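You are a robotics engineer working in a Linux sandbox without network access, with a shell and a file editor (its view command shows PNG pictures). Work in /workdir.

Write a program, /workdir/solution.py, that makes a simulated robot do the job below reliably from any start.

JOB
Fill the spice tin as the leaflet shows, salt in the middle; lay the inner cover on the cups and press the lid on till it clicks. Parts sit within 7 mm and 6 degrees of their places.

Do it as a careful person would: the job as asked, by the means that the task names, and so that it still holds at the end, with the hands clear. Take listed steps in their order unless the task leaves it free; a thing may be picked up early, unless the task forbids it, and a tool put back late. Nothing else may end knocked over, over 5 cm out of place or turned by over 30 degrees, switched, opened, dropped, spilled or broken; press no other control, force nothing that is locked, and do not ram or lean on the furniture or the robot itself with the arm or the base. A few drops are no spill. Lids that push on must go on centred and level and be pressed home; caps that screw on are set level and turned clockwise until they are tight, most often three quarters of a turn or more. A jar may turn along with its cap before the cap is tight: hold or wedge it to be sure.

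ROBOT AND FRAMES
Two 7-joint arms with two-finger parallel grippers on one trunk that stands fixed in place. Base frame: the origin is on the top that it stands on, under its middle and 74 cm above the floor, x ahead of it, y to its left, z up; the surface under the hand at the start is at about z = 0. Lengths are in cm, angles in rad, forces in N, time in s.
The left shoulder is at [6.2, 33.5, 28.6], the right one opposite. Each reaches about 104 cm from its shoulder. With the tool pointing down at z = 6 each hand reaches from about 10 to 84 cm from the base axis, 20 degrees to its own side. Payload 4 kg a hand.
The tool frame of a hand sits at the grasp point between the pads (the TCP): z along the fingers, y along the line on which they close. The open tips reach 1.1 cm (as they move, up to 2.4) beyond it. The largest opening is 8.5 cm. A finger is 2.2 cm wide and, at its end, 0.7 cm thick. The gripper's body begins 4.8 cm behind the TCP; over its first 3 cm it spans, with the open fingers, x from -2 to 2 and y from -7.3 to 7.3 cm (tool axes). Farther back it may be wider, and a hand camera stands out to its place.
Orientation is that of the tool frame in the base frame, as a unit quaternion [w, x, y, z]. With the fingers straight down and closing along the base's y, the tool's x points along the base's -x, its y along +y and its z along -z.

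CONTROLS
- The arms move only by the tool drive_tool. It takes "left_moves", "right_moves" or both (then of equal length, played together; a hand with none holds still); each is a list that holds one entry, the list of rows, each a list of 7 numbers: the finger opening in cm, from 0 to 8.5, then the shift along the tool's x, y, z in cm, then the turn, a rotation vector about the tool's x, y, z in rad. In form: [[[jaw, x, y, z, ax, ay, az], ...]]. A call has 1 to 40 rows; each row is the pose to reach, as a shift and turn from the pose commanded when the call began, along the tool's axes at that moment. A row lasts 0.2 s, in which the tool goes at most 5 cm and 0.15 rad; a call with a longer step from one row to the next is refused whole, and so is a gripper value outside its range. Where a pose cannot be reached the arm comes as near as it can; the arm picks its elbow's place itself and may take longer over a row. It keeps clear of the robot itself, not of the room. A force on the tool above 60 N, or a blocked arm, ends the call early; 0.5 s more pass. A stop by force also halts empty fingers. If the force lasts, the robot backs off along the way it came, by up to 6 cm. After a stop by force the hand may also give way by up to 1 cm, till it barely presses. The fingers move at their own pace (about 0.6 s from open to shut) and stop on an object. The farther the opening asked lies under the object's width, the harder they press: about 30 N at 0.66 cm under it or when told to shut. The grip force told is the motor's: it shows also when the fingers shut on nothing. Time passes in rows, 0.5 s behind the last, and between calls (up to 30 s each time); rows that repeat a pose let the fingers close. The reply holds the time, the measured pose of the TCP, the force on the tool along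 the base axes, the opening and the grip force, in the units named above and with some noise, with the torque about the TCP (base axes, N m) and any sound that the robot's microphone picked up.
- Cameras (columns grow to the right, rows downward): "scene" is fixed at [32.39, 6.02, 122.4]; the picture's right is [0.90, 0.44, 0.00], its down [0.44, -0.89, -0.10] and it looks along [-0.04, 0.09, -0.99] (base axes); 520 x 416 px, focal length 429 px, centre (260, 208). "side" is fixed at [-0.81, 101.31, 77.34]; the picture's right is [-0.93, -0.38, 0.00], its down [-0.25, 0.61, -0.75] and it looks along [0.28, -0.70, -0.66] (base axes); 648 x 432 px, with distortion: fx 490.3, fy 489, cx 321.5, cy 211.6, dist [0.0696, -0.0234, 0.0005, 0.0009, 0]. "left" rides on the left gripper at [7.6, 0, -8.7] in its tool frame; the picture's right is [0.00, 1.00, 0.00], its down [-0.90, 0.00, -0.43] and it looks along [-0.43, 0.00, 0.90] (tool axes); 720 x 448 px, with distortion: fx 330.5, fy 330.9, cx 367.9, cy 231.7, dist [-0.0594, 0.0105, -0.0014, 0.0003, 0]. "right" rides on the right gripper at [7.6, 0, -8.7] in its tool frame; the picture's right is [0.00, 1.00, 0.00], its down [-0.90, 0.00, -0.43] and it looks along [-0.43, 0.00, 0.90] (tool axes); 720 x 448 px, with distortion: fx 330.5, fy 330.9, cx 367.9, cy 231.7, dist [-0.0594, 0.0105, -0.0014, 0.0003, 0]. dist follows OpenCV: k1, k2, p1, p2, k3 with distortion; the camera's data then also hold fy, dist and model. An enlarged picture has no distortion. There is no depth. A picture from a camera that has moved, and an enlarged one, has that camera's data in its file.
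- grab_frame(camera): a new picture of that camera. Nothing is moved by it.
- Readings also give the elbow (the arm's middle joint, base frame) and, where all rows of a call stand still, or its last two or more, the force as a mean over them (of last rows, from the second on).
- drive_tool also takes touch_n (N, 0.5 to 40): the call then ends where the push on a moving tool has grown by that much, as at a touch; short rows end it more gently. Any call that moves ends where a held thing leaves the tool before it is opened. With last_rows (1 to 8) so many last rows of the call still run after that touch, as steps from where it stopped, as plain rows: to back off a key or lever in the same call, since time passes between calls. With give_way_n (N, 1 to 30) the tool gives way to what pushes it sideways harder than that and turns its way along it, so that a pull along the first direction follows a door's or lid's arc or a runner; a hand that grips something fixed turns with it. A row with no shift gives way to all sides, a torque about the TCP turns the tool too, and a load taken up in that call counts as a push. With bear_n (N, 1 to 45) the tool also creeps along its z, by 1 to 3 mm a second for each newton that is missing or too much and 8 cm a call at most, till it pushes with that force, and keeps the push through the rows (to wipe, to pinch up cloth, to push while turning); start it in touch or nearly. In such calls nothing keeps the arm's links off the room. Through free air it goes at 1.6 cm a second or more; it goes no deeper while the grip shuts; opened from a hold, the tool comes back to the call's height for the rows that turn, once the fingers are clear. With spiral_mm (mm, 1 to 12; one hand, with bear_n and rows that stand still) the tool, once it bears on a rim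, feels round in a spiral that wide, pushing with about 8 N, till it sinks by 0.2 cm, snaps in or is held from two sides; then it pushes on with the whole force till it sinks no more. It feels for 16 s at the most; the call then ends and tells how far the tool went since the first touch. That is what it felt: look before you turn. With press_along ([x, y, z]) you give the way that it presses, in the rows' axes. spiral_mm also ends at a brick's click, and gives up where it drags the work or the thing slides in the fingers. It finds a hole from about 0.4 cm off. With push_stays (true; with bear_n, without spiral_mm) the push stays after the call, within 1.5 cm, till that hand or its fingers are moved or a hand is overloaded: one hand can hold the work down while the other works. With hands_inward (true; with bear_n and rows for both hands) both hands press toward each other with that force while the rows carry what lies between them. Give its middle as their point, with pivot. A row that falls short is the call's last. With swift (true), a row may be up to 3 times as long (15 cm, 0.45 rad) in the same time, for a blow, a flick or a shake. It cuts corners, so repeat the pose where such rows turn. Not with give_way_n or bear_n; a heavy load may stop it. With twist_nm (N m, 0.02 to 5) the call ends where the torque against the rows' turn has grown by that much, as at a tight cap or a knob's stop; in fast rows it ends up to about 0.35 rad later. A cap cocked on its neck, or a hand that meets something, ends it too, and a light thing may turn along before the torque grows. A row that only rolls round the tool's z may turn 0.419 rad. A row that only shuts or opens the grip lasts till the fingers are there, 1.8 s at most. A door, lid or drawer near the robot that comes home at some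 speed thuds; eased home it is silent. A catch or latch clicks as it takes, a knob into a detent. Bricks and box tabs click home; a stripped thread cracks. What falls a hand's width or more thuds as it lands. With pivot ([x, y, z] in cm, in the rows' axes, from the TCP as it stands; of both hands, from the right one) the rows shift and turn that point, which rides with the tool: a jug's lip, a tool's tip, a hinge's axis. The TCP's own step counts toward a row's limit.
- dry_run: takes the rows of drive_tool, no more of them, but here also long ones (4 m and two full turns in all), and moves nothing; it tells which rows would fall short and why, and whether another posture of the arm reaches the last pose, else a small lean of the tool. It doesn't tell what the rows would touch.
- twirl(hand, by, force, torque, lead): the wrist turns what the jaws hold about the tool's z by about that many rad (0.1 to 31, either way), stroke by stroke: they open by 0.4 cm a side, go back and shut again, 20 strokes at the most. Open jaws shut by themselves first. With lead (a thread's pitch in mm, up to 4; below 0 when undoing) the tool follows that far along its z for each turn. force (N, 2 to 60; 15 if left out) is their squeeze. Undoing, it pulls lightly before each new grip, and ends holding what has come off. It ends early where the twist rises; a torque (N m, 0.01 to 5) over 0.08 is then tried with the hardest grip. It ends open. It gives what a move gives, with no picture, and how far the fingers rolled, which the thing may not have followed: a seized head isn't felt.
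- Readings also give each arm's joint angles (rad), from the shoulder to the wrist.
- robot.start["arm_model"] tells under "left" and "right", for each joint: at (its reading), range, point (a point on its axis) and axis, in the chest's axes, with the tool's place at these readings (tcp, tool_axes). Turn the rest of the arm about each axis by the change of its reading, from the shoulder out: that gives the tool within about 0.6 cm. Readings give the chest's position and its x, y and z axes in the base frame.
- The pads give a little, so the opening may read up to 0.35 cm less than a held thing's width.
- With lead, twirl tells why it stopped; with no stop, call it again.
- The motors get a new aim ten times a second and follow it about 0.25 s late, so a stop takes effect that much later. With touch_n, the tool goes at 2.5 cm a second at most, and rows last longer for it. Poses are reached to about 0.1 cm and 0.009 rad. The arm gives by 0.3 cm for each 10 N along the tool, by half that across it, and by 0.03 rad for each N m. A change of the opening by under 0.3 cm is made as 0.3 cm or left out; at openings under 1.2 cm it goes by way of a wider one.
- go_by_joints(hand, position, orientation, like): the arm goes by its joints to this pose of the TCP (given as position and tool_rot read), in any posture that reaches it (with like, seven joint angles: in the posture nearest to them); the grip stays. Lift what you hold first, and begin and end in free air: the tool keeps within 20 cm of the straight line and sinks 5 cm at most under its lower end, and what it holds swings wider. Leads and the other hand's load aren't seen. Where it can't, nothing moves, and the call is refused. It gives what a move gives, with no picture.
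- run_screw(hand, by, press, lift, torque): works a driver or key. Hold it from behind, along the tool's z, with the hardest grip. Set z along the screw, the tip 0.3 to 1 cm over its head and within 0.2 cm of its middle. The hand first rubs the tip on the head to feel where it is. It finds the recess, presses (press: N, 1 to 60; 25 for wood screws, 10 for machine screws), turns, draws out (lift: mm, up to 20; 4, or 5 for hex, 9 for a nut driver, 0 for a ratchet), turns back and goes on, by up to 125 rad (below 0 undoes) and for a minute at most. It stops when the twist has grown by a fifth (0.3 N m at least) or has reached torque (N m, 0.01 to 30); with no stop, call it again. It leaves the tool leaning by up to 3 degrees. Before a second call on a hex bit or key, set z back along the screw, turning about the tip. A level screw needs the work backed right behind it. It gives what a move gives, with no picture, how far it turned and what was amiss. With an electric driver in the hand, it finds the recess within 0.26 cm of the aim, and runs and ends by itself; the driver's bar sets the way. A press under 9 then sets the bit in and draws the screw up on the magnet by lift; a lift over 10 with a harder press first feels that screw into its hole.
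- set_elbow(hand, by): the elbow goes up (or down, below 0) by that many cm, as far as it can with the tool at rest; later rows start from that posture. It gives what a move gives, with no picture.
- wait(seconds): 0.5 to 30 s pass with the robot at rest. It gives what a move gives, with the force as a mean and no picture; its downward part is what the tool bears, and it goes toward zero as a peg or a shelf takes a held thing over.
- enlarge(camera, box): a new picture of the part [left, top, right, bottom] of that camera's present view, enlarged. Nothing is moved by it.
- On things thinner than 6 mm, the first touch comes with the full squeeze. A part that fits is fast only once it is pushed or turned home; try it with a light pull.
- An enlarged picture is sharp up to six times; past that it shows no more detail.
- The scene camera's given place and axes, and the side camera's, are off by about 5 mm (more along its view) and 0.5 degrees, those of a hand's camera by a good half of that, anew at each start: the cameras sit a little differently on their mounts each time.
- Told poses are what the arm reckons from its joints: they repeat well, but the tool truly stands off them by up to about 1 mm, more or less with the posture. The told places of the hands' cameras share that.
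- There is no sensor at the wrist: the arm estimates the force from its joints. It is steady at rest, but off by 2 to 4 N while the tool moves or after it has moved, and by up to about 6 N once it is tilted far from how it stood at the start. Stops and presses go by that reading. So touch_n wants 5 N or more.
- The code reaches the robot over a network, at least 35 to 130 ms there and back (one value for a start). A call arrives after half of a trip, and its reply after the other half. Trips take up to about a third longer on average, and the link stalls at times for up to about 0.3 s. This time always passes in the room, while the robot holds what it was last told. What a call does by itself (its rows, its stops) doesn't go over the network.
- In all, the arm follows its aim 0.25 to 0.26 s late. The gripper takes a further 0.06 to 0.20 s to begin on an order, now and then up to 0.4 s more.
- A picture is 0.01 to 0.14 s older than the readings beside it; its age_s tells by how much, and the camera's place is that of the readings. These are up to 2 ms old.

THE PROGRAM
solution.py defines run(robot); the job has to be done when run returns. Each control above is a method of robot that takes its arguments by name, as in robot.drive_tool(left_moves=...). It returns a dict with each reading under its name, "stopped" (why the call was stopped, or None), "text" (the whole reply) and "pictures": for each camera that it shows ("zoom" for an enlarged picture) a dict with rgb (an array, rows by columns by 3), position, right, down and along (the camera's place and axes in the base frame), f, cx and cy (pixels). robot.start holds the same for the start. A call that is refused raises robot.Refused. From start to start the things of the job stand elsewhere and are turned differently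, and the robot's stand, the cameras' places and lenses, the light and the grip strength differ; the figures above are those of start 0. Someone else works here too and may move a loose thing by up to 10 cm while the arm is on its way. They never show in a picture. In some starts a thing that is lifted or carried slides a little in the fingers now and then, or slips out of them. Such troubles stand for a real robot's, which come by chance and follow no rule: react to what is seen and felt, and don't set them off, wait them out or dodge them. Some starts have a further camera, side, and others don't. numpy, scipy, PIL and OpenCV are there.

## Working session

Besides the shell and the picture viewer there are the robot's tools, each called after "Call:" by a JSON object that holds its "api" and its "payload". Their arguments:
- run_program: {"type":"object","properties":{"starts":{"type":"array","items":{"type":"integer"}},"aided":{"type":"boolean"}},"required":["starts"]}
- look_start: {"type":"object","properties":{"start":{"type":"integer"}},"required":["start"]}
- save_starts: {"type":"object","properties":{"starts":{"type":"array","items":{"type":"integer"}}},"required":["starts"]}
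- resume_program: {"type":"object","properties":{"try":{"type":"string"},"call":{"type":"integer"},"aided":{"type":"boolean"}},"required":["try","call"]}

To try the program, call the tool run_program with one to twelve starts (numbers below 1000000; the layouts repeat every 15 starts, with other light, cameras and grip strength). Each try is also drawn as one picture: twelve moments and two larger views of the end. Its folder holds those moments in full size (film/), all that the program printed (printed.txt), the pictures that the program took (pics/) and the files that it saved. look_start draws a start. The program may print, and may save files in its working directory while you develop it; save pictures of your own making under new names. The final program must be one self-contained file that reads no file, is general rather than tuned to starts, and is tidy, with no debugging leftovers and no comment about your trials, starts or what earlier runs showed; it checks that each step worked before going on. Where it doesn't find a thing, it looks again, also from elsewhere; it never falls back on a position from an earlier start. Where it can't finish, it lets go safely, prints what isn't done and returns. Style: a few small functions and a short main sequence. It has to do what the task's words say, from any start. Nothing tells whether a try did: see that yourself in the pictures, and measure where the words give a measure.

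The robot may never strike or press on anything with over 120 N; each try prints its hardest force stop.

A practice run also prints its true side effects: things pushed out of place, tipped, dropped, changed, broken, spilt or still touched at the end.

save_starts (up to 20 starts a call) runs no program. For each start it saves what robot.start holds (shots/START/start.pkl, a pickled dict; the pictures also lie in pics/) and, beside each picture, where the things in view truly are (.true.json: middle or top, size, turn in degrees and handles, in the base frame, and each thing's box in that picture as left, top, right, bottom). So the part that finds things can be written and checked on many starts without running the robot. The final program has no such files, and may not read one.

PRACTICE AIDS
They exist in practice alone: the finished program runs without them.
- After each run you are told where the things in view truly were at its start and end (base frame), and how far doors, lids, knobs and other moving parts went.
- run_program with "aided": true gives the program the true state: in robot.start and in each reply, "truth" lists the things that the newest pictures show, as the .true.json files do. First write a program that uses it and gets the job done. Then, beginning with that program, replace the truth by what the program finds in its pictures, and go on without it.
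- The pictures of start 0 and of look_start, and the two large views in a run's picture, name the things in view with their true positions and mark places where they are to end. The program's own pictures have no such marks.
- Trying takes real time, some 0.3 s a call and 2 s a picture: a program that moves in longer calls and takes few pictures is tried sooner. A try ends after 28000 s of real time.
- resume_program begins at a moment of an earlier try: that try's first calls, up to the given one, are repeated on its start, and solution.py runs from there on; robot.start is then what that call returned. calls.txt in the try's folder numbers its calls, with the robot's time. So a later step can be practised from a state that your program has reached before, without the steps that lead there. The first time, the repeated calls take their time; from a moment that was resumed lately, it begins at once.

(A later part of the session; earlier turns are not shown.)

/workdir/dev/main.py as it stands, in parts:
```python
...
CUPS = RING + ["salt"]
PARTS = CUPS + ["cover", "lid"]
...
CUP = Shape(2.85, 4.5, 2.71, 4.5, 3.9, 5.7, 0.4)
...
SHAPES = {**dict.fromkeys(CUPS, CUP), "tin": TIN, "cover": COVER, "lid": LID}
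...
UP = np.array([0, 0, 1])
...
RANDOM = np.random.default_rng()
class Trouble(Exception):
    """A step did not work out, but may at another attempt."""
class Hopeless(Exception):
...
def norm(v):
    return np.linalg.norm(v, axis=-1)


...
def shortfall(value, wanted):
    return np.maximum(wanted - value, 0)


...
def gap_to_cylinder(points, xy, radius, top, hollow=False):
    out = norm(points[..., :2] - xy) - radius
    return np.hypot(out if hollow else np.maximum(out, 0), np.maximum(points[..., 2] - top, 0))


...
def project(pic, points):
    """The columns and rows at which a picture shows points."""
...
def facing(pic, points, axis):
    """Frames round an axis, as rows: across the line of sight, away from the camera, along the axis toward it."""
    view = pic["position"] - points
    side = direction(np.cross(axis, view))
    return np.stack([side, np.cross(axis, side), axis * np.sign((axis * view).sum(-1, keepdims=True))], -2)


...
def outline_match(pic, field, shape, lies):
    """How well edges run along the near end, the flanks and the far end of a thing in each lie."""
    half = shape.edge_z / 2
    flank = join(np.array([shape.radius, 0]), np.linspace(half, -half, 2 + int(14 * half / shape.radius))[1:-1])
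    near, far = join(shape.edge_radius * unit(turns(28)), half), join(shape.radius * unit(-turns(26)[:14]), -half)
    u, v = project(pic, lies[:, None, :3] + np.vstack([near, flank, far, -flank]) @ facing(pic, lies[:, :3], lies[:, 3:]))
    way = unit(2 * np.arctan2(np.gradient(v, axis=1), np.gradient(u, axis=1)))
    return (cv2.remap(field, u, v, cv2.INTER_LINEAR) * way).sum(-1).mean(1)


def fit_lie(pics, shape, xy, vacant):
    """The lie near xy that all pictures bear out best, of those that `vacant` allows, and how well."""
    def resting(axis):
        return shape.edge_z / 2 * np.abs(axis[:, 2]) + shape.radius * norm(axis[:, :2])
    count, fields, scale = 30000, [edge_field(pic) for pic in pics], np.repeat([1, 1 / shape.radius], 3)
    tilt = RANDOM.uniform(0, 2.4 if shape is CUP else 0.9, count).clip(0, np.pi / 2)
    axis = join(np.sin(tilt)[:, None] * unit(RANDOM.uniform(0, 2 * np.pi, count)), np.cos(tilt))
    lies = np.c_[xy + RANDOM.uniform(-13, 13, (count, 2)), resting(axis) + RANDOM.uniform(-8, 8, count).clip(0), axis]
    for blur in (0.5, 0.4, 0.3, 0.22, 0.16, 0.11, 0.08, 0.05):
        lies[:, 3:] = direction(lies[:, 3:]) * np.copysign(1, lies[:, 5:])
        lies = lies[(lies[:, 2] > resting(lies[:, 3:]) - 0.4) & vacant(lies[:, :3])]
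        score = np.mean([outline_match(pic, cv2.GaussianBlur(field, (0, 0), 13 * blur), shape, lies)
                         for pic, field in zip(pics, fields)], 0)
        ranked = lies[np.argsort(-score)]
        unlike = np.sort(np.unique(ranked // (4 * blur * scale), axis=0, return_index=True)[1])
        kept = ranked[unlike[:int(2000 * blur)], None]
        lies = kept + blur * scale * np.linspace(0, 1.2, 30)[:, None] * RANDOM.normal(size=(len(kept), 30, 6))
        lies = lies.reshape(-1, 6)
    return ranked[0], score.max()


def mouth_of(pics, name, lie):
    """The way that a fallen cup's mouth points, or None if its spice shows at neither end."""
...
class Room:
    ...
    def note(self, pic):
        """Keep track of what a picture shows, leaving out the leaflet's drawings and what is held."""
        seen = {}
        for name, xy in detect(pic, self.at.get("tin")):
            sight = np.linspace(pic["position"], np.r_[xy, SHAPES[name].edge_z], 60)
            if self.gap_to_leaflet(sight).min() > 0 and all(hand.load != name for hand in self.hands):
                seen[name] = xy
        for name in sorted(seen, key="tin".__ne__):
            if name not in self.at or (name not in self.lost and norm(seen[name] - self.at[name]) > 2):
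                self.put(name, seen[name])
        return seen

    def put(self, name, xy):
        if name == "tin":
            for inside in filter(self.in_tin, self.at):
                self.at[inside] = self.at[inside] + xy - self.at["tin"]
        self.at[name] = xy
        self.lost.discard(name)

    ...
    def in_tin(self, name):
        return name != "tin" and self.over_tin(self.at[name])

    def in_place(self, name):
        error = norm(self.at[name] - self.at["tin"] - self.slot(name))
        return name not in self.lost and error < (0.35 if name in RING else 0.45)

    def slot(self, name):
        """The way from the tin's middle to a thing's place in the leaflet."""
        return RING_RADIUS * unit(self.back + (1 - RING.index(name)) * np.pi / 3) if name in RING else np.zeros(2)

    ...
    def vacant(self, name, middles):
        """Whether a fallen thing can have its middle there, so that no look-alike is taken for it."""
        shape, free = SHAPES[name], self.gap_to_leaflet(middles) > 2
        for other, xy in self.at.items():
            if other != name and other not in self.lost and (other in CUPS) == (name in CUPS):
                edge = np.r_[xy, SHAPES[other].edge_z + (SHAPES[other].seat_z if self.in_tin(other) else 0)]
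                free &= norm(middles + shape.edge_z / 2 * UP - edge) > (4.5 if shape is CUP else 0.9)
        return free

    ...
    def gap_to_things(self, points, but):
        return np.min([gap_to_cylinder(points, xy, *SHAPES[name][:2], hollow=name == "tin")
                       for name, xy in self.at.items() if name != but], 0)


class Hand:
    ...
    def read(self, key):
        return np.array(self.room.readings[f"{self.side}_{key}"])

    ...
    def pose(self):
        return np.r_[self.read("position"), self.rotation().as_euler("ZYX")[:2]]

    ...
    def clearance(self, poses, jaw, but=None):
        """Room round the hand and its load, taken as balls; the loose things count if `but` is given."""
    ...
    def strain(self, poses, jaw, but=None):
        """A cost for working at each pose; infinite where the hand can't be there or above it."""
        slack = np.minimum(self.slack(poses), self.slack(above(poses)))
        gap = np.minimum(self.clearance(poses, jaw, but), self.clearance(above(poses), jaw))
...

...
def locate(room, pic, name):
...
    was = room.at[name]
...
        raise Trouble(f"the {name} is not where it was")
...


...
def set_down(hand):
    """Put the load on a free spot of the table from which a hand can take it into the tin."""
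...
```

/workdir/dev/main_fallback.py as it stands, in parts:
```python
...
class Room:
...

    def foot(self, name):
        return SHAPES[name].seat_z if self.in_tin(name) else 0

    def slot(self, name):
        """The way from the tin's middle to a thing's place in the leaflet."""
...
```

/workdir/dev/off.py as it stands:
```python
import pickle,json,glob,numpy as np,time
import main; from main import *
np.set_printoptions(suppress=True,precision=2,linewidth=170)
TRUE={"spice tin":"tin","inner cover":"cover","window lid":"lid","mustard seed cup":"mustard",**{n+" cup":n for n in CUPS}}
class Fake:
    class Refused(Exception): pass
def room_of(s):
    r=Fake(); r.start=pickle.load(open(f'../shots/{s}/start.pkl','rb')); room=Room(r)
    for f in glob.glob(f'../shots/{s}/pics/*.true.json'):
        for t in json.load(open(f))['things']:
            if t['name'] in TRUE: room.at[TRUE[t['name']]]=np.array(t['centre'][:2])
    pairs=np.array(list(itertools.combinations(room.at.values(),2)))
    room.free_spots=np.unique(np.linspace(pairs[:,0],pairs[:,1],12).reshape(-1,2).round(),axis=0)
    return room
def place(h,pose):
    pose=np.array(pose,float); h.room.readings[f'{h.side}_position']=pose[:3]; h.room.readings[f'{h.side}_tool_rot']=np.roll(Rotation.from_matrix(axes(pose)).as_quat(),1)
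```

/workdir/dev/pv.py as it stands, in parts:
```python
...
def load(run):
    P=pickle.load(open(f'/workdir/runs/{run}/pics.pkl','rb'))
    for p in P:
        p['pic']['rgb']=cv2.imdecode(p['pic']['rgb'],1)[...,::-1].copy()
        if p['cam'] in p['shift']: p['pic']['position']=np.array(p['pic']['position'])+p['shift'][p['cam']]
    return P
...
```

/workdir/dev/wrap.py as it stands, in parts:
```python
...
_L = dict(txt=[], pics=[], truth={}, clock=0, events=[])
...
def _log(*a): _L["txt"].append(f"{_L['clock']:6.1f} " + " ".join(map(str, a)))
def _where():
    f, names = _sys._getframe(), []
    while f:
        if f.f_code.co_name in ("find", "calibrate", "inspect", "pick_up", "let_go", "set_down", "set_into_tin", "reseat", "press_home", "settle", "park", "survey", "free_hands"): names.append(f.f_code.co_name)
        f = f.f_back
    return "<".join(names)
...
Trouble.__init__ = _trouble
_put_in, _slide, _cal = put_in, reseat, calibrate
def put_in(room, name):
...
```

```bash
        """A cost for working at each pose; infinite where the hand can't be there or above it."""
        slack = np.minimum(self.slack(poses), self.slack(above(poses)))
        gap = np.minimum(self.clearance(poses, jaw, but), self.clearance(above(poses), jaw))
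        cost = 2 * shortfall(gap, 3) + shortfall(slack, 3) + 0.03 * norm(self.wrist(poses))
        cost += 0.5 * np.abs(self.twist(poses)) + 12 * np.abs(poses[..., 4])
        return np.where((slack > 0) & (gap > 0.2), cost, np.inf)

    def route(self, goal):
        """A path to above the goal: an arc round the shoulder, bent to keep clear of everything."""
        ends = above(np.array([self.pose(), goal]))
        wrists = self.wrist(ends)
        t = np.linspace(0, 1, 25)[:, None]
        arc = np.c_[1 - t, t] @ np.c_[angle(wrists), norm(wrists[:, :2]), ends[:, 2], self.twist(ends), ends[:, 4]]
        bends, best = np.c_[3 * t * (1 - t) ** 2, 3 * t ** 2 * (1 - t)], np.zeros((2, 5))
        for spread in (1, 1, 0.6, 0.4, 0.25, 0.15):
            changes = RANDOM.normal(size=(150, 2, 5)) * [0.5, 25, 12, 2, 0]
            tries = best + np.linspace(0, spread, 150)[:, None, None] * changes
            azimuth, out, z, twist, lean = np.moveaxis(arc + bends @ tries, -1, 0)
            wrist = self.shoulder[:2] + out[..., None] * unit(azimuth)
            tcp = wrist - WRIST * np.sin(lean)[..., None] * unit(azimuth + twist)
            paths = above(join(tcp, z, azimuth + twist, lean))
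            gap = np.minimum(self.clearance(paths, self.jaw), norm(tcp - self.other().pose()[:2]) - 16)
            risk = shortfall(gap, 5) ** 2 + 30 * shortfall(gap, 1) + 10 * shortfall(self.slack(paths), 1) ** 2
            choice = (norm(np.diff(paths, axis=1) * [1, 1, 2, 5, 0]).sum(1) + risk.sum(1)).argmin()
            best = tries[choice]
        return paths[choice] if gap[choice].min() > min(0.2, gap[choice, 0] - 0.1) else None

    def rows(self, path):
        back = self.rotation().inv()
        turn = (back * Rotation.from_matrix(axes(path))).as_rotvec()
        for previous, this in zip(turn, turn[1:]):
            if norm(this - previous) > np.pi:  # past half a circle, keep turning the same way round
                this *= 1 - 2 * np.pi / norm(this)
        return np.c_[np.full(len(path), self.jaw), back.apply(path[:, :3] - self.read("position")), turn].tolist()

    def drive(self, rows, **options):
        """Play rows and tell whether they were stopped; a load that has left the fingers is Trouble."""
        reply = self.room.call("drive_tool", **{f"{self.side}_moves": [rows]}, **options)
        sounds = "".join(line for line in reply["text"].splitlines() if line.startswith("heard"))
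        self.room.clicked |= self.load == "lid" and ("snap" in sounds or "click" in sounds)
        slipped = "left the tool" in (reply["stopped"] or "")
        if self.load and (slipped or self.read("grip_width") < SHAPES[self.load].hold_width - 0.5):
            name, self.load = self.load, None
            self.room.at[name], self.room.stirred = self.pose()[:2], True
            self.room.lost.add(name)
            raise Trouble(f"the {name} is not in the fingers")
        return bool(reply["stopped"])

    def set_jaw(self, jaw):
        self.jaw = jaw
        self.drive([[jaw, 0, 0, 0, 0, 0, 0]] * 3)

    def follow(self, path, pace, **options):
        """Go through poses at so many cm a row, easing in and out; tell whether the last was reached."""
        path = np.vstack([self.pose(), path])
        path[:, 3] = np.unwrap(path[:, 3])
        steps = np.diff(path, axis=0)
        rows_to = np.r_[0, np.cumsum(np.maximum(norm(steps[:, :3]) / pace, norm(steps[:, 3:]) / 0.12) + 1e-6)]
        calls = int(np.ceil(max(rows_to[-1] / 36, norm(steps[:, 3:]).sum() / 2.6)))
        speed = np.r_[0.3, 0.7, np.ones(int(rows_to[-1] / calls)), 0.7, 0.3]
        self.parked = False
        for call in range(calls):
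            marks = (call + np.cumsum(speed) / speed.sum()) * rows_to[-1] / calls
            if self.drive(self.rows(np.stack([np.interp(marks, rows_to, part) for part in path.T], 1)), **options):
                return False
        return norm(self.pose()[:3] - path[-1, :3]) < 1.2

    def move(self, path, pace):
        if not self.follow(path, pace):
            self.setbacks += 1
            raise Trouble(f"the {self.side} hand did not get where it was sent")

    def feel_down(self, path, pace, enough):
        """Sink along a path until a touch; tell whether that was low enough. An early touch is tried again."""
        for _ in range(2):
            self.follow(path, pace, touch_n=6)
            if self.pose()[2] < enough:
                return True
        return False

    def rise(self, height=CRUISE):
        if self.pose()[2] < height - 0.5:
            self.move(at_height(self.pose(), height), 2)

    def raise_elbow(self):
        """Bring the elbow back over the line from shoulder to wrist, where the planning takes it to be."""
        aside = unit(angle(self.wrist(self.pose())) + np.pi / 2)
        if abs((self.read("elbow") - self.shoulder)[:2] @ aside) > 12:
            self.room.call("set_elbow", hand=self.side, by=30)

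    def in_reach(self, path):
        return "every row is in reach" in self.room.call("dry_run", **{f"{self.side}_moves": [self.rows(path)]})["text"]

    def travel(self, poses, costs):
        """Go above the cheapest pose that the arm can get to, and return that pose."""
        self.rise()
        self.raise_elbow()
        poses, costs = poses.reshape(-1, 5), costs.flatten()
        for _ in range(min(12, np.isfinite(costs).sum())):
            goal, costs[costs.argmin()] = poses[costs.argmin()], np.inf
            path = self.route(goal)
            if path is not None and self.in_reach(np.vstack([path, goal])):
                self.move(path, 3.5)
                return goal
            costs += shortfall(norm(self.wrist(poses) - self.wrist(goal)), 10)  # then try something unlike it
        self.setbacks += 1
        raise Trouble(f"the {self.side} hand finds no way")

    def go_above(self, poses, costs):
        self.other().park()
        return self.travel(poses, costs)

    def park(self):
        """Stand off to the side, away from the tin and the other arm."""
        if not self.parked:
            azimuth, out = combinations(np.arange(-2.6, 2.6, 0.1), [28, 36]).T
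            poses = join(self.shoulder[:2] + out[:, None] * unit(azimuth), PARK, azimuth, 0)
            away = np.minimum(norm(poses[:, :2] - self.room.at.get("tin", self.room.leaflet[:2])), 50)
            away += np.minimum(norm(poses[:, :2] - self.other().shoulder[:2]), 70)
            cramped = shortfall(self.clearance(poses, self.jaw), 6)
            self.travel(poses, self.strain(poses, self.jaw) + 3 * np.abs(azimuth) + 3 * cramped - 0.5 * away)
            self.parked = True


def cheapest(options):
    """The best of several (hand, poses, costs); a hand that has been held up counts for less."""
    hand, poses, costs = min(options, key=lambda option: option[2].min() + 10 * option[0].setbacks)
    if np.isinf(costs.min()):
        raise Trouble("neither hand gets there")
    return hand, poses, costs


def hand_at_work(room):
    return min(room.hands, key=lambda hand: hand.parked + 2 * hand.setbacks)


# ---------------------------------------------------------------- looking

def confirm(room, pic, name, xy):
    """Measure a thing that should stand level near xy, on the table or in its seat; tell whether it does."""
    shape = SHAPES[name]
    foot = shape.seat_z if name != "tin" and room.over_tin(xy) else 0
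    xy = measure(pic, shape, xy, foot, 0.5 if foot else 0.35)
    loose_lid = name == "lid" and foot and not room.clicked
    if xy is None or loose_lid or (shape is CUP and spice_at(pic, join(xy, foot + CUP.edge_z)) != name):
        room.lost.add(name)
    else:
        room.put(name, xy)
    return name not in room.lost


def locate(room, pic, name):
    """The exact place of a thing; it is Trouble if it is no longer where it was."""
    was = room.at[name]
    if not confirm(room, pic, name, room.note(pic).get(name, was)) or norm(room.at[name] - was) > 2.2:
        raise Trouble(f"the {name} is not where it was")
    return room.at[name]


def look_at(room, xy, way, distance):
    """A picture of a place from that far off in that direction, or from as near to there as a hand gets."""
    poses = join(xy + (distance - np.arange(0, 17, 4))[:, None, None] * unit(turns(24)), LOOK, turns(24), 0)
    miss = norm(poses[..., :2] - xy - distance * unit(way)) + 10 * np.abs(wrap(turns(24) - way))
    hand, poses, costs = cheapest([(hand, poses, hand.strain(poses, 8.5) + miss + 15 * hand.parked)
                                   for hand in room.hands])
    hand.jaw = 8.5
    hand.go_above(poses, costs)
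    return hand.picture()


def search_at(room, name, xy):
    """Look round a place for a thing that stands level, and failing that for one that has fallen."""
    shape, pics = SHAPES[name], []
    for way in hand_at_work(room).pose()[3] + turns(3):
        pics.append(look_at(room, xy, way, 5))
        if confirm(room, pics[-1], name, room.note(pics[-1]).get(name, xy)):
            return
    if name == "tin" or name not in room.at:
        return
    lie, match = fit_lie(pics, shape, xy, lambda middles: room.vacant(name, middles))
    if match < 0.42:
        return
    pics += [look_at(room, lie[:2], way, 10 if shape is CUP else 3) for way in angle(lie[3:]) + turns(2)]
    if any(confirm(room, pic, name, lie[:2]) for pic in pics) and lie[5] > 0.99:
        return
    lie, match = fit_lie(pics, shape, lie[:2], lambda middles: room.vacant(name, middles))
    if match > (0.48 if shape is CUP else 0.65):
        room.fallen[name] = lie, mouth_of(pics, name, lie) if shape is CUP else lie[3:]


def find(room, name):
    """Make sure that a thing's place is known, looking for it ever farther from where it was."""
    last, visited = room.at.get(name, room.at.get("tin", np.array([30, 0]))), []
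    places = sorted(last + combinations(*[np.arange(-32, 33, 16)] * 2), key=lambda xy: norm(xy - last))
    while name in room.lost and name not in room.fallen:
        if not places:
            raise Hopeless(f"the {name} is nowhere to be seen")
        hint = room.overview().get(name)
        visited.append(hint if hint is not None and all(norm(hint - xy) > 5 for xy in visited) else places.pop(0))
        with suppress(Trouble):
            search_at(room, name, visited[-1])


def look_into_tin(hand, twist=0.0):
    """A picture of the whole tin from above its middle."""
    find(hand.room, "tin")
    poses = join(hand.room.at["tin"], LOOK, turns(24), 0)
    hand.jaw = 8.5
    hand.go_above(poses, hand.strain(poses, 8.5) + 5 * np.abs(hand.twist(poses) - twist))
    return hand.picture()


def calibrate(hand):
    """Work out how the camera sits on the hand, from three looks at the tin with the hand turned between."""
    room, terms, misses = hand.room, [], []
    for twist in (np.pi / 2, 0, -np.pi / 2):
        pic = look_into_tin(hand, twist)
        centre, radius, share = fit_circle(pic, TIN, room.at["tin"], TIN.edge_z, (2.2, 0.5, 0.15))
        if share < 0.5:
            room.lost.add("tin")
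            raise Trouble("the tin is not where it was")
        rim = pic["position"] + (np.r_[centre, TIN.edge_z] - pic["position"]) * TIN.edge_radius / radius
        terms += [np.c_[hand.rotation().as_matrix(), -np.eye(3, 2)]]
        misses += [TIN.edge_z * UP - rim]
    terms, misses = np.vstack(terms), np.concatenate(misses)
    shift, tin = np.split(np.linalg.lstsq(terms, misses, rcond=None)[0], [3])
    if np.abs(terms @ np.r_[shift, tin] - misses).max() > 0.2:
        raise Trouble("the looks at the tin disagree")
    hand.camera_shift += shift
    room.put("tin", tin)


def inspect(hand):
    """Measure the tin and the top layer of what lies in it."""
    room, pic = hand.room, look_into_tin(hand)
    layers = [list(filter(room.in_tin, layer)) for layer in (["lid"], ["cover"], CUPS)]
    if not layers[0]:
        locate(room, pic, "tin")
    guesses = {**room.at, **room.note(pic)}
    for name in next(filter(None, layers), []):
        confirm(room, pic, name, guesses[name] if name in CUPS else room.at["tin"])
    room.stirred = False


def check_load(hand, pic):
    """Where the held thing's foot is in the tool frame; it is Trouble if that has slid in the fingers."""
    expected = hand.pose()[:3] + hand.rotation().apply(hand.load_offset)
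    xy = measure(pic, SHAPES[hand.load], expected[:2], expected[2])
    if xy is None or norm(xy - expected[:2]) > 0.25:
        raise Trouble(f"the {hand.load} has slid in the fingers")
    return hand.rotation().inv().apply(np.r_[xy, expected[2]] - hand.pose()[:3])


# ---------------------------------------------------------------- handling

def seat_poses(room, name, lean):
    """Poses that set a thing into the tin; beside a ring cup the fingers fit only along the wall."""
    shape, headings = SHAPES[name], angle(room.slot(name)) + turns(2) if name in RING else turns(24)
    poses = holding(room.at["tin"] + room.slot(name), shape.seat_z + shape.hold_z, headings, lean)
    return at_height(poses, CUP_RELEASE) if shape is CUP else poses


def delivers(hand, name, lean):
    """Whether the hand can set the thing into the tin when it holds it with that lean."""
    poses = seat_poses(hand.room, name, lean)
    return (lean == 0 or name not in CUPS) and np.isfinite(hand.strain(poses, SHAPES[name].hold_width)).any()


def grips(hand, name, xy, leans):
    """Poses that take a thing at xy, and their costs; a grip that can't go on into the tin costs more."""
    shape = SHAPES[name]
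    poses = holding(xy[..., None, None, :], shape.hold_z, turns(24), leans[:, None])
    detour = np.array([[0 if delivers(hand, name, lean) else 15] for lean in leans])
    return poses, hand.strain(poses, shape.hold_width + 1.8, name) + detour


def reach_down(hand, name, pose):
    if not hand.follow(np.array([at_height(pose, pose[2] + 1.5), pose]), 1.5, touch_n=8):
        if hand.pose()[2] > pose[2] + 0.3:
            raise Trouble(f"something is in the way of the grip on the {name}")


def take_hold(hand, name, pad_z, lean):
    """Shut the fingers on a thing and tell whether they found it no wider than it should be."""
    hand.load, hand.load_rest = name, (pad_z, lean)
    hand.set_jaw(SHAPES[name].hold_width - 1)
    return hand.read("grip_width") < SHAPES[name].hold_width + 0.4


def let_go(hand, xy):
    name, hand.load = hand.load, None
    hand.set_jaw(SHAPES[name].hold_width + 0.55)
    hand.room.put(name, xy)
    hand.rise()


def pick_up(hand, name, poses, costs):
    room, shape = hand.room, SHAPES[name]
    hand.jaw = shape.hold_width + 1.8
    heading, lean = hand.go_above(poses, costs)[3:]
    for height in (3.5, 0):
        reach_down(hand, name, holding(locate(room, hand.picture(), name), shape.hold_z + height, heading, lean))
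    held = take_hold(hand, name, shape.hold_z, lean)
    xy = measure(hand.picture(), shape, room.at[name])
    if not held or xy is None or norm(xy - room.at[name]) > 0.5:
        let_go(hand, room.at[name])
        raise Trouble(f"the grip on the {name} is not right")
    hand.load_offset = hand.rotation().inv().apply(np.r_[xy, 0] - hand.pose()[:3])
    hand.rise()
    hand.load_offset = check_load(hand, hand.picture())


def set_down(hand):
    """Put the load on a free spot of the table from which a hand can take it into the tin."""
    room, name, shape = hand.room, hand.load, SHAPES[hand.load]
    spots = join(room.free_spots[norm(room.free_spots - room.at["tin"]) > TIN.radius], 0)
    free = np.minimum(room.gap_to_things(spots, name), room.gap_to_fixtures(spots)) - shape.radius
    spots, free = spots[free > 1.5, :2], free[free > 1.5]
    onward = [grips(other, name, spots, LEANS[:1])[1].min((1, 2)) + 10 * other.setbacks for other in room.hands]
    costs = 0.2 * norm(spots - hand.pose()[:2]) + 2 * shortfall(free, 6) + 2 * np.min(onward, 0).clip(0, 40)
    poses = holding(spots[:, None], hand.load_rest[0], turns(12), hand.load_rest[1])
    pose = hand.go_above(poses, hand.strain(poses, shape.hold_width + 1, name) + costs[:, None])
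    hand.move(at_height(pose, pose[2] + 2.5), 2)
    hand.feel_down(at_height(pose, pose[2] - 1), 0.25, pose[2] + 0.4)
    let_go(hand, pose[:2] - PAD * np.sin(pose[4]) * unit(pose[3]))


def press_home(hand):
    """Push the held lid straight down, harder each time, and tell whether it clicked."""
    for force in (25, 35, 45):
        if not hand.room.clicked:
            hand.follow(hand.pose() - [0, 0, 3.4, 0, 0], 0.1, touch_n=force)
    return hand.room.clicked


def set_into_tin(hand):
    """Lower the load to its seat and let go of it there."""
    room, name, shape = hand.room, hand.load, SHAPES[hand.load]
    poses = seat_poses(room, name, hand.load_rest[1])
    pose = hand.go_above(poses, hand.strain(poses, hand.jaw))
    pic, room.stirred = hand.picture(), True
    check_load(hand, pic)
    if shape is CUP:
        locate(room, pic, "tin")
    elif norm(room.at["tin"] - room.note(pic).get("tin", room.at["tin"])) > 2:
        raise Trouble("the tin has moved")
    seat, offset = room.seat(name), hand.rotation().apply(hand.load_offset)
    pose[:2] = seat - offset[:2]
    rim, seated = TIN.height - offset[2], shape.seat_z - offset[2]
    if shape is CUP:
        off_wall = pose - np.r_[0.05 * room.slot(name), 0, 0, 0]
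        path = np.array([at_height(off_wall, rim + 0.5), at_height(off_wall, rim - 1), at_height(pose, rim - 1.5)])
        arrived = hand.feel_down(path, 0.5, rim - 1.2) and hand.feel_down(pose, 0.3, pose[2] + 0.35)
    else:
        hand.move(at_height(pose, rim + 0.8), 1)
        hand.move(at_height(pose, rim + 0.5), 0.1)
        arrived = hand.feel_down(at_height(pose, seated + 0.25), 0.2, seated + 0.45) and (
            press_home(hand) if shape is LID else hand.feel_down(at_height(pose, seated - 0.5), 0.08, seated + 0.12))
    if not arrived:
        raise Trouble(f"the {name} caught on its way in")
    let_go(hand, seat)


def fetch(room, name):
    """Take a thing from the table into the tin, or to where it can be taken on from."""
    hand, poses, costs = cheapest([(hand, *grips(hand, name, room.at[name], LEANS)) for hand in room.hands])
    if name not in CUPS:
        inspect(hand)
    pick_up(hand, name, poses, costs)
    (set_into_tin if delivers(hand, name, hand.load_rest[1]) else set_down)(hand)


def reseat(room, name):
    """Take a cup that stands wrongly in the tin by the inside of its rim, and set it in its place."""
    outward = np.array([room.at[name] - room.at["tin"], room.slot(name)])
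    headings = np.where(norm(outward) > 2, angle(outward), angle(max(outward, key=norm)))
    headings[1] = headings[0] + wrap(2 * (headings[1] - headings[0])) / 2
    poses = join(room.at["tin"] + outward, CUP.seat_z + CUP.height - 0.6 + TIPS, headings + turns(2)[:, None], 0)
    hand, starts, costs = cheapest([(hand, poses[:, 0], hand.strain(poses, 4.6).sum(1) + 5 * hand.parked)
                                    for hand in room.hands])
    hand.jaw, room.stirred = 1.5, True
    start = hand.go_above(starts, costs)
    goal, lift = poses[norm(starts - start).argmin(), 1], 0.2 if norm(outward[1] - outward[0]) < 1 else 5.5
    hand.move(at_height(start, start[2] + 2), 2)
    if not hand.feel_down(start, 0.3, start[2] + 0.3):
        raise Trouble(f"the fingers do not get into the {name}")
    hand.set_jaw(4.6)
    hand.move(at_height(np.array([start, goal]), start[2] + lift), min(lift, 1))
    hand.feel_down(goal, 0.3, goal[2] + 0.3)
    hand.set_jaw(2.8)
    room.put(name, goal[:2])
    hand.rise()


def righting_grips(shape, lie, top):
    """Poses that take a fallen thing, how each would set it down, and what that costs.

    `top` is the way that its upper end points; a cup whose mouth was not seen is laid on its side.
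    """
    axis = lie[3:] if top is None else top
    holds = [shape.hold_z - 0.5, 2.0] if shape is CUP else [shape.hold_z]
    hold, heading, lean = combinations(holds, angle(axis) + turns(24), np.linspace(-0.8, 0.8, 17)).T
    pads = lie[:3] + (hold - shape.edge_z / 2)[:, None] * axis
    pitch, roll = np.arctan2(unit(heading) @ axis[:2], axis[2]), unit(heading + np.pi / 2) @ axis[:2]
    level = lean - pitch + (np.copysign(np.pi / 2, pitch) if top is None else 0)
    rest_lean = level.clip(-1.1, 0.8)
    rest_z = np.where(top is None, shape.radius, hold + 0.8 * shape.radius * np.abs(level - rest_lean))
    costs = 60 * np.abs(roll) + 15 * np.abs(level) + 20 * np.abs(level - rest_lean) + RANDOM.uniform(0, 3, len(lean))
    costs[(np.abs(roll) > 0.45) | (np.abs(level - rest_lean) > 0.5)] = np.inf
    return holding(pads[:, :2], pads[:, 2], heading, lean), np.c_[rest_z, rest_lean], costs


def rescue(room, name):
    """Take a thing that has fallen askew, turn it level in the air and set it down on the table."""
    shape, (lie, top) = SHAPES[name], room.fallen.pop(name)
    if room.clicked:
        raise Hopeless("the lid clicked, but is not seen in its place")
    poses, rests, costs = righting_grips(shape, lie, top)
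    jaw, room.at[name], room.stirred = shape.hold_width + 1.6, lie[:2], True
    hand, poses, costs = cheapest([
        (hand, poses, costs + hand.strain(poses, jaw) + 30 * shortfall(hand.clearance(poses, jaw, name), 0.6))
        for hand in room.hands])
    hand.jaw = jaw
    pose = hand.go_above(poses, costs)
    reach_down(hand, name, pose)
    if take_hold(hand, name, *rests[norm(poses - pose).argmin()]):
        hand.rise(CRUISE + shape.radius * norm(lie[3:5]))
        set_down(hand)
    else:
        let_go(hand, lie[:2])
    room.lost.add(name)


# ---------------------------------------------------------------- the job

def free_hands(room):
    """Set down what is held and lift the hands clear."""
    for hand in room.hands:
        if hand.load:
            set_down(hand)
        hand.rise()


def persist(room, step, *arguments):
    """Do a step; after a mishap, get the hands free and begin it again from what is seen then."""
    for hand in room.hands:
        hand.setbacks = 0
    for _ in range(ATTEMPTS):
        try:
            free_hands(room)
            return step(*arguments)
        except Trouble as trouble:
            reason = trouble
    raise Hopeless(reason)


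def survey(room):
    """Find every thing, and the stretch of table between them."""
    for hand in room.hands:
        hand.park()
    room.overview()
    for name in ["tin"] + PARTS:
        find(room, name)
    pairs = np.array(list(itertools.combinations(room.at.values(), 2)))
    room.free_spots = np.unique(np.linspace(pairs[:, 0], pairs[:, 1], 12).reshape(-1, 2).round(), axis=0)


def assemble(room, names):
    """Work until the camera has shown all of these parts in their places."""
    for _ in range(ATTEMPTS):
        lost = [name for name in names if name in room.lost]
        wrong = [name for name in names if not room.in_place(name)]
        if lost:
            find(room, lost[-1])
            if lost[-1] in room.fallen:
                rescue(room, lost[-1])
        elif room.stirred:
            inspect(hand_at_work(room))
        elif not wrong:
            return
        elif not room.in_tin(wrong[0]):
            fetch(room, wrong[0])
        elif wrong[0] in CUPS:
            reseat(room, wrong[0])
        else:
            room.lost.add(wrong[0])
    raise Hopeless("the parts do not stay in their places")


def run(robot):
    room, done = Room(robot), 0
    try:
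        persist(room, survey, room)
        for hand in room.hands:
            persist(room, calibrate, hand)
        while done < len(PARTS):
            persist(room, assemble, room, PARTS[:done + 1])
            done += 1
    except Hopeless as reason:
        print(f"Not in place: {', '.join(PARTS[done:])} ({reason}).")
    for hand in room.hands:
        with suppress(Hopeless):
            persist(room, hand.park)
E
awk 'length>120{print FILENAME": "FNR": "length}' main.py; wc -l main.py; python -c "import main"
```

```text
main.py: 296: 122
991 main.py
```

```bash
cd /workdir/dev; wc -l main.py; tail -25 main.py; python -c "import main; print('ok')"; cmp main_fallback.py ../solution.py && echo "solution is fallback"
```

```text
991 main.py
        elif not wrong:
            return
        elif not room.in_tin(wrong[0]):
            fetch(room, wrong[0])
        elif wrong[0] in CUPS:
            reseat(room, wrong[0])
        else:
            room.lost.add(wrong[0])
    raise Hopeless("the parts do not stay in their places")


def run(robot):
    room, done = Room(robot), 0
    try:
        persist(room, survey, room)
        for hand in room.hands:
            persist(room, calibrate, hand)
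        while done < len(PARTS):
            persist(room, assemble, room, PARTS[:done + 1])
            done += 1
    except Hopeless as reason:
        print(f"Not in place: {', '.join(PARTS[done:])} ({reason}).")
    for hand in room.hands:
        with suppress(Hopeless):
            persist(room, hand.park)
ok
solution is fallback
```

```bash
cd /workdir/dev; python - <<'E'
s=open('main.py').read()
def rep(a,b):
    global s
    assert s.count(a)==1,(s.count(a),a)
    s=s.replace(a,b)
rep('''    u, v = project(pic, lies[:, None, :3] + np.vstack([near, flank, far, -flank]) @ facing(pic, lies[:, :3], lies[:, 3:]))
''','''    outline = np.vstack([near, flank, far, -flank]) @ facing(pic, lies[:, :3], lies[:, 3:])
    u, v = project(pic, lies[:, None, :3] + outline)
''')
rep('''        lies = lies[(lies[:, 2] > resting(lies[:, 3:]) - 0.4) & vacant(lies[:, :3])]
        score = np.mean([outline_match(pic, cv2.GaussianBlur(field, (0, 0), 13 * blur), shape, lies)
                         for pic, field in zip(pics, fields)], 0)
''','''        score = np.mean([outline_match(pic, cv2.GaussianBlur(field, (0, 0), 13 * blur), shape, lies)
                         for pic, field in zip(pics, fields)], 0)
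        score[(lies[:, 2] < resting(lies[:, 3:]) - 0.4) | ~vacant(lies[:, :3])] = -1
''')
rep('''        """Keep track of what a picture shows, leaving out the leaflet's drawings and what is held."""
''','''        """What a picture shows, but for the leaflet's drawings and what is held; follow moves on the table."""
''')
rep('''            if name not in self.at or (name not in self.lost and norm(seen[name] - self.at[name]) > 2):
                self.put(name, seen[name])
''','''            if name in self.lost:
                news = name not in self.at or name == "tin"  # anything else may have fallen, and needs a closer look
            else:
                news = not self.in_tin(name) and norm(seen[name] - self.at[name]) > 2
            if news:
                self.put(name, seen[name])
''')
rep('''    def in_place(self, name):''','''    def foot(self, name):
        return SHAPES[name].seat_z if self.in_tin(name) else 0

    def in_place(self, name):''')
rep('''np.r_[xy, SHAPES[other].edge_z + (SHAPES[other].seat_z if self.in_tin(other) else 0)]''','''np.r_[xy, self.foot(other) + SHAPES[other].edge_z]''')
rep('''        return np.min([gap_to_cylinder(points, xy, *SHAPES[name][:2], hollow=name == "tin")
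''','''        return np.min([gap_to_cylinder(points, xy, SHAPES[name].radius, self.foot(name) + SHAPES[name].height, name == "tin")
''')
rep('''        return np.min([gap_to_cylinder(points, xy, SHAPES[name].radius, self.foot(name) + SHAPES[name].height, name == "tin")
                       for name, xy in self.at.items() if name != but], 0)
''','''        return np.min([gap_to_cylinder(points - self.foot(name) * UP, xy, *SHAPES[name][:2], hollow=name == "tin")
                       for name, xy in self.at.items() if name != but], 0)
''')
rep('''        if confirm(room, pics[-1], name, room.note(pics[-1]).get(name, xy)):
            return
    if name == "tin" or name not in room.at:
''','''        guess = room.note(pics[-1]).get(name, xy)
        if name not in room.lost or confirm(room, pics[-1], name, guess):
            return
    if name == "tin" or name not in room.at:
''')
rep('''    if any(confirm(room, pic, name, lie[:2]) for pic in pics) and lie[5] > 0.99:''','''    if lie[5] > 0.99 and any(confirm(room, pic, name, lie[:2]) for pic in pics):''')
rep('''    if not layers[0]:
        locate(room, pic, "tin")
    guesses = {**room.at, **room.note(pic)}
    for name in next(filter(None, layers), []):
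        confirm(room, pic, name, guesses[name] if name in CUPS else room.at["tin"])
''','''    if not room.in_tin("lid"):
        locate(room, pic, "tin")
    top = next(filter(None, layers), [])
    seen = {} if room.in_tin("cover") else room.note(pic)
    for name in top:
        confirm(room, pic, name, seen.get(name, room.at[name]))
''')
rep('''    top = next(filter(None, layers), [])
    seen = {} if room.in_tin("cover") else room.note(pic)
    for name in top:
''','''    seen = {} if room.in_tin("cover") else room.note(pic)
    for name in next(filter(None, layers), []):
''')
rep('''    if name not in CUPS:
        inspect(hand)
    pick_up''','''    if name not in CUPS:  # it will hide the tin from this hand's camera
        inspect(hand)
        if not all(map(room.in_place, PARTS[:PARTS.index(name)])):
            return
    pick_up''')
rep('''    rest_z = np.where(top is None, shape.radius, hold + 0.8 * shape.radius * np.abs(level - rest_lean))
    costs = 60 * np.abs(roll) + 15 * np.abs(level) + 20 * np.abs(level - rest_lean) + RANDOM.uniform(0, 3, len(lean))
    costs[(np.abs(roll) > 0.45) | (np.abs(level - rest_lean) > 0.5)] = np.inf
''','''    tilt = np.abs(level - rest_lean)  # what is left for the thing to settle by itself
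    rest_z = np.where(top is None, shape.radius, hold * np.cos(tilt) + shape.radius * np.sin(tilt))
    costs = 60 * np.abs(roll) + 15 * np.abs(level) + 20 * tilt + RANDOM.uniform(0, 3, len(lean))
    costs[(np.abs(roll) > 0.45) | (tilt > 0.5)] = np.inf
''')
open('main.py','w').write(s)

w=open('wrap.py').read()
w=w.replace('"settle", "park"','"rescue", "search_at", "park"')
a=w.index('_put_in, _slide'); b=w.index('def reseat')
w=w[:a]+'''_assemble, _slide, _cal, _fit_lie, _rescue, _take = assemble, reseat, calibrate, fit_lie, rescue, take_hold
def assemble(room, names):
    _assemble(room, names); T = _L["truth"]; name = names[-1]
    _log("PLACED", name, "seen", room.at[name] - room.at["tin"] - room.slot(name), "true", np.subtract(T[name]["centre"], T["tin"]["centre"])[:2] - room.slot(name) if name in T and "tin" in T else "")
def _true(name):
    t = _L["truth"].get(name); return f"true {t['centre']} tilt {t['tilt']}" if t else ""
def fit_lie(pics, shape, xy, vacant):
    lie, match = _fit_lie(pics, shape, xy, vacant); name = _sys._getframe(1).f_locals["name"]
    _log("LIE", name, lie, "tilt %.0f match %.2f" % (np.degrees(np.arccos(lie[5])), match), _true(name)); return lie, match
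def rescue(room, name):
    lie, top = room.fallen[name]
    _log("RESCUE", name, lie, top, _true(name)); _L["events"].append(f"{_L['clock']:.0f}s RESCUE {name} tilt {np.degrees(np.arccos(lie[5])):.0f} r {norm(lie[:2] - room.at['tin']):.0f} z {lie[2]:.0f}" + (" nomouth" if top is None else ""))
    _rescue(room, name)
def take_hold(hand, name, pad_z, lean):
    _log("HOLD", name, hand.pose(), "rest %.2f %.2f" % (pad_z, lean)); return _take(hand, name, pad_z, lean)
'''+w[b:]
open('wrap.py','w').write(w)
E
cat > plan_all.py <<'E'
def _PLAN():
    return PARTS
E
cat > lay.py <<'E'


# ---------------------------------------------------------------- development only: lay cups on their sides to make test cases
_laid, _pick = set(), pick_up
def pick_up(hand, name, poses, costs):
    _pick(hand, name, poses, costs)
    if name in CUPS and name not in _laid:
        _laid.add(name); lean = hand.load_rest[1]
        hand.load_rest = (4.0, -1.15 + min(lean, 0.0))
        set_down(hand); hand.room.lost.add(name); _L["events"].append(f"LAID {name}")
        raise Trouble("laid")
E
awk 'length>120{print FILENAME": "FNR": "length}' main.py; python - <<'E'
from off import *
import time
for s in (105,110,113):
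    t=time.time(); r=room_of(s); print(s,r.lost,time.time()-t)
import pickle
for run,c,pics,t,_ in pickle.load(open('cases.pkl','rb')):
    room=room_of(105); room.at=dict(c['at']); room.leaflet=c['leaflet']; room.lost={c['name']}; name=c['name']; shape=SHAPES[name]
    t0=time.time(); lie,m=fit_lie(pics,shape,c['last'],lambda x:room.vacant(name,x))
    top=mouth_of(pics,name,lie) if shape is CUP else lie[3:]
    poses,rests,costs=righting_grips(shape,lie,top); jaw=shape.hold_width+1.6
    out=[]
    for h in room.hands:
        cc=costs+h.strain(poses,jaw)+30*shortfall(h.clearance(poses,jaw,name),0.6); k=cc.argmin(); out.append((h.side,round(cc[k],1),poses[k,3:],rests[k],round(h.clearance(poses[k],jaw,name),2)))
    print(run,name,lie[:3]+lie[3:]*(shape.height-shape.edge_z)/2-t['centre'],'tilt %.0f/%d m %.2f %.0fs'%(np.degrees(np.arccos(lie[5])),t['tilt'],m,time.time()-t0),top); print('    ',out)
E
```

```text
105 set() 9.094311475753784
110 {'salt', 'lid'} 7.730635643005371
113 {'salt'} 7.9288835525512695
023_start30 lid [0.16 0.02 0.03] tilt 7/7 m 0.80 6s [ 0.02 -0.12  0.99]
     [('right', np.float64(4.9), array([ 1.73, -0.1 ]), array([3.  , 0.03]), np.float64(2.65)), ('left', np.float64(4.3), array([-1.41,  0.1 ]), array([ 3.  , -0.03]), np.float64(2.65))]
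023_start32 turmeric [-0.    0.11 -0.19] tilt 87/90 m 0.59 8s None
     [('right', np.float64(2.4), array([0.7, 0. ]), array([ 2.85, -0.04]), np.float64(4.18)), ('left', np.float64(2.6), array([0.7, 0. ]), array([ 2.85, -0.04]), np.float64(4.18))]
023_start33 chilli [-0.03 -0.21 -0.11] tilt 44/44 m 0.71 9s [-0.33 -0.61  0.72]
     [('right', np.float64(12.6), array([ 1.07, -0.2 ]), array([2.  , 0.57]), np.float64(0.73)), ('left', np.float64(12.4), array([-2.07,  0.3 ]), array([ 2.  , -0.47]), np.float64(0.72))]
023_start34 cover [-0.04  0.01 -0.01] tilt 15/14 m 0.84 5s [ 0.11 -0.24  0.96]
     [('right', np.float64(6.7), array([ 2.01, -0.1 ]), array([1.4 , 0.17]), np.float64(2.65)), ('left', np.float64(6.0), array([-1.13,  0.1 ]), array([ 1.4 , -0.17]), np.float64(2.65))]
023_start36 lid [ 0.02  0.01 -0.01] tilt 27/27 m 0.67 5s [-0.05 -0.45  0.89]
     [('right', np.float64(8.8), array([ 1.47, -0.4 ]), array([3.  , 0.07]), np.float64(3.92)), ('left', np.float64(8.3), array([-1.67,  0.3 ]), array([ 3.  , -0.17]), np.float64(3.9))]
023_start37 cover [ 0.05 -0.02 -0.04] tilt 0/0 m 0.85 7s [ 0.01 -0.    1.  ]
     [('right', np.float64(3.2), array([1.19, 0.  ]), array([ 1.4, -0. ]), np.float64(0.89)), ('left', np.float64(2.0), array([-0.38,  0.  ]), array([ 1.4 , -0.01]), np.float64(0.81))]
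023_start38 cumin [ 0.06  0.19 -0.4 ] tilt 87/90 m 0.59 11s None
     [('right', np.float64(41.7), array([ 1.4, -0.1]), array([ 2.85, -0.05]), np.float64(-0.66)), ('left', np.float64(41.5), array([4.55, 0.3 ]), array([2.85, 0.25]), np.float64(-0.49))]
023_start39 chilli [ 0.05  0.09 -0.01] tilt 85/90 m 0.58 8s None
     [('right', np.float64(41.5), array([7.84, 0.4 ]), array([2.85, 0.5 ]), np.float64(0.21)), ('left', np.float64(43.3), array([ 4.96, -0.1 ]), array([ 2.85, -0.19]), np.float64(-0.6))]
023_start42 turmeric [-0.07  0.07  0.1 ] tilt 60/60 m 0.66 10s [0.5  0.7  0.51]
     [('right', np.float64(17.6), array([0.95, 0.4 ]), array([ 2.  , -0.64]), np.float64(0.89)), ('left', np.float64(15.9), array([ 4.09, -0.6 ]), array([2.  , 0.44]), np.float64(0.95))]
023_start43 cover [-0.03  0.   -0.08] tilt 2/0 m 0.87 8s [-0.01  0.03  1.  ]
     [('right', np.float64(2.8), array([1.79, 0.  ]), array([ 1.4 , -0.03]), np.float64(1.34)), ('left', np.float64(4.7), array([1.79, 0.  ]), array([ 1.4 , -0.03]), np.float64(1.34))]
```

```bash
cd /workdir/dev; cat main.py wrap.py lay.py > ../solution.py; python -c "import ast;ast.parse(open('../solution.py').read())"
```

```text
(no output)
```

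Call:
{"api": "run_program", "payload": {"starts": [45,47,50], "aided": true}}

```text
start 45: the program ran to its end; ended at 853 s after 336 calls; force stops 0; side effects: none; picture: runs/025_start45/film.png
truly, at the start (base frame, cm): spice tin middle [27.7, 20.7, 3.7], turned -94.0 degrees; salt cup middle [18.2, 43.4, 2.3], turned -93.0 degrees; turmeric cup middle [22.4, 4.3, 2.3], turned -98.0 degrees; chilli cup middle [32.8, 36.4, 2.3], turned -85.0 degrees; coriander cup middle [36.1, 3.3, 2.3], turned -89.0 degrees; mustard seed cup middle [41.1, 41.5, 2.3], turned -110.0 degrees; fennel cup middle [23.8, 35.3, 2.3], turned -83.0 degrees; cumin cup middle [17.5, -4.3, 2.3], turned -95.0 degrees; inner cover middle [33.6, 62.0, 1.0], turned -77.0 degrees; window lid middle [34.3, -23.3, 1.9], turned -109.0 degrees; leaflet middle [60.8, 31.1, 13.3], turned -93.0 degrees
truly, at the end (base frame, cm): spice tin middle [27.7, 20.7, 3.7], turned -94.0 degrees; salt cup middle [18.2, 43.4, 2.3], turned -93.0 degrees; turmeric cup middle [22.4, 4.3, 2.3], turned -98.0 degrees; chilli cup middle [32.8, 36.4, 2.3], turned -85.0 degrees; coriander cup middle [36.8, -1.2, 2.9], turned 150.0 degrees; mustard seed cup middle [41.1, 41.5, 2.3], turned -110.0 degrees; fennel cup middle [23.8, 35.3, 2.3], turned -83.0 degrees; cumin cup middle [17.5, -4.3, 2.3], turned -95.0 degrees; inner cover middle [33.6, 62.0, 1.0], turned -77.0 degrees; window lid middle [34.3, -23.3, 1.9], turned -109.0 degrees
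Not in place: coriander, chilli, turmeric, cumin, fennel, mustard, salt, cover, lid (the coriander is nowhere to be seen).
events: ['LAID coriander', '88s laid', '385s the left hand finds no way', '786s neither hand gets there', '786s neither hand gets there'] dry 2 elbow 7

start 47: the program ran to its end; ended at 891 s after 382 calls; force stops 0; side effects: none; picture: runs/025_start47/film.png
truly, at the start (base frame, cm): spice tin middle [30.9, 19.6, 3.7], turned -97.0 degrees; salt cup middle [14.9, 45.2, 2.3], turned -92.0 degrees; turmeric cup middle [12.8, 11.3, 2.3], turned -114.0 degrees; chilli cup middle [34.4, 35.1, 2.3], turned -100.0 degrees; coriander cup middle [38.5, 3.1, 2.3], turned -101.0 degrees; mustard seed cup middle [39.2, 46.1, 2.3], turned -106.0 degrees; fennel cup middle [25.1, 36.0, 2.3], turned -70.0 degrees; cumin cup middle [16.5, -0.7, 2.3], turned -99.0 degrees; inner cover middle [20.9, 60.0, 1.0], turned -98.0 degrees; window lid middle [40.5, -19.8, 1.9], turned -98.0 degrees; leaflet middle [57.4, 31.7, 13.3], turned -97.0 degrees
truly, at the end (base frame, cm): spice tin middle [30.9, 19.6, 3.7], turned -97.0 degrees; salt cup middle [14.9, 45.2, 2.3], turned -92.0 degrees; turmeric cup middle [12.8, 11.3, 2.3], turned -114.0 degrees; chilli cup middle [34.4, 35.1, 2.3], turned -100.0 degrees; coriander cup middle [38.5, 2.7, 2.9], turned -60.0 degrees; mustard seed cup middle [39.2, 46.1, 2.3], turned -106.0 degrees; fennel cup middle [25.1, 36.0, 2.3], turned -70.0 degrees; cumin cup middle [16.5, -0.7, 2.3], turned -99.0 degrees; inner cover middle [20.9, 60.0, 1.0], turned -98.0 degrees; window lid middle [40.5, -19.8, 1.9], turned -98.0 degrees
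Not in place: coriander, chilli, turmeric, cumin, fennel, mustard, salt, cover, lid (the coriander is nowhere to be seen).
events: ['LAID coriander', '328s laid', '670s neither hand gets there', '866s neither hand gets there', '866s neither hand gets there', '866s neither hand gets there', '866s neither hand gets there', '866s neither hand gets there', '866s neither hand gets there'] dry 3 elbow 8

start 50: the program ran to its end; ended at 2309 s after 1087 calls; force stops 0; side effects: none; picture: runs/025_start50/film.png
truly, at the start (base frame, cm): spice tin middle [23.7, 12.6, 3.7], turned -137.0 degrees; salt cup middle [18.2, 35.0, 2.3], turned -118.0 degrees; turmeric cup middle [2.3, 15.8, 2.3], turned -112.0 degrees; chilli cup middle [36.0, 21.0, 2.3], turned -130.0 degrees; coriander cup middle [9.6, 5.7, 2.3], turned -157.0 degrees; mustard seed cup middle [41.1, 27.8, 2.3], turned -149.0 degrees; fennel cup middle [27.6, 29.2, 2.3], turned -133.0 degrees; cumin cup middle [-7.1, 9.3, 2.3], turned -126.0 degrees; inner cover middle [52.2, 41.8, 1.0], turned -169.0 degrees; window lid middle [-5.4, -19.2, 1.9], turned -140.0 degrees; leaflet middle [46.1, -0.9, 13.3], turned -139.0 degrees
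truly, at the end (base frame, cm): spice tin middle [24.0, 12.5, 3.7], turned -137.0 degrees; turmeric cup middle [22.3, 6.8, 2.7], turned 34.0 degrees; chilli cup middle [28.2, 8.3, 2.7], turned -105.0 degrees; coriander cup middle [29.9, 14.0, 2.7], turned 178.0 degrees; mustard seed cup middle [25.7, 18.3, 2.7], turned 57.0 degrees; fennel cup middle [20.1, 16.8, 2.7], turned -13.0 degrees; cumin cup middle [18.3, 11.2, 2.7], turned -115.0 degrees; inner cover middle [24.1, 12.4, 5.9], turned 131.0 degrees; window lid middle [24.0, 12.5, 8.1], turned -114.0 degrees
events: ['93s the coriander is not in the fingers', '172s the chilli is not in the fingers', 'LAID chilli', '213s laid', '252s RESCUE chilli tilt 88 r 27 z 3', 'reseat chilli 0.33', '377s the turmeric is not in the fingers', 'LAID turmeric', '453s laid', '491s RESCUE turmeric tilt 88 r 27 z 3', '596s the cumin is not in the fingers', 'LAID cumin', '649s laid', '686s RESCUE cumin tilt 87 r 28 z 3', '808s the right hand did not get where it was sent', '827s the fennel is not where it was', '877s RESCUE fennel tilt 89 r 18 z 3', 'LAID mustard', '1015s laid', '1306s RESCUE mustard tilt 50 r 6 z 7 nomouth', '1337s the mustard is not in the fingers', '1631s the right hand did not get where it was sent', '1715s RESCUE mustard tilt 4 r 23 z 2 nomouth', '1782s RESCUE mustard tilt 86 r 23 z 3', '1845s the mustard has slid in the fingers', '1898s the salt is not where it was', '1941s RESCUE salt tilt 88 r 28 z 3', 'LAID salt', '2022s laid', '2056s RESCUE salt tilt 87 r 28 z 3', '2082s the salt is not in the fingers', '2196s the lid is not in the fingers', '2232s the lid has slid in the fingers'] dry 10 elbow 18
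```

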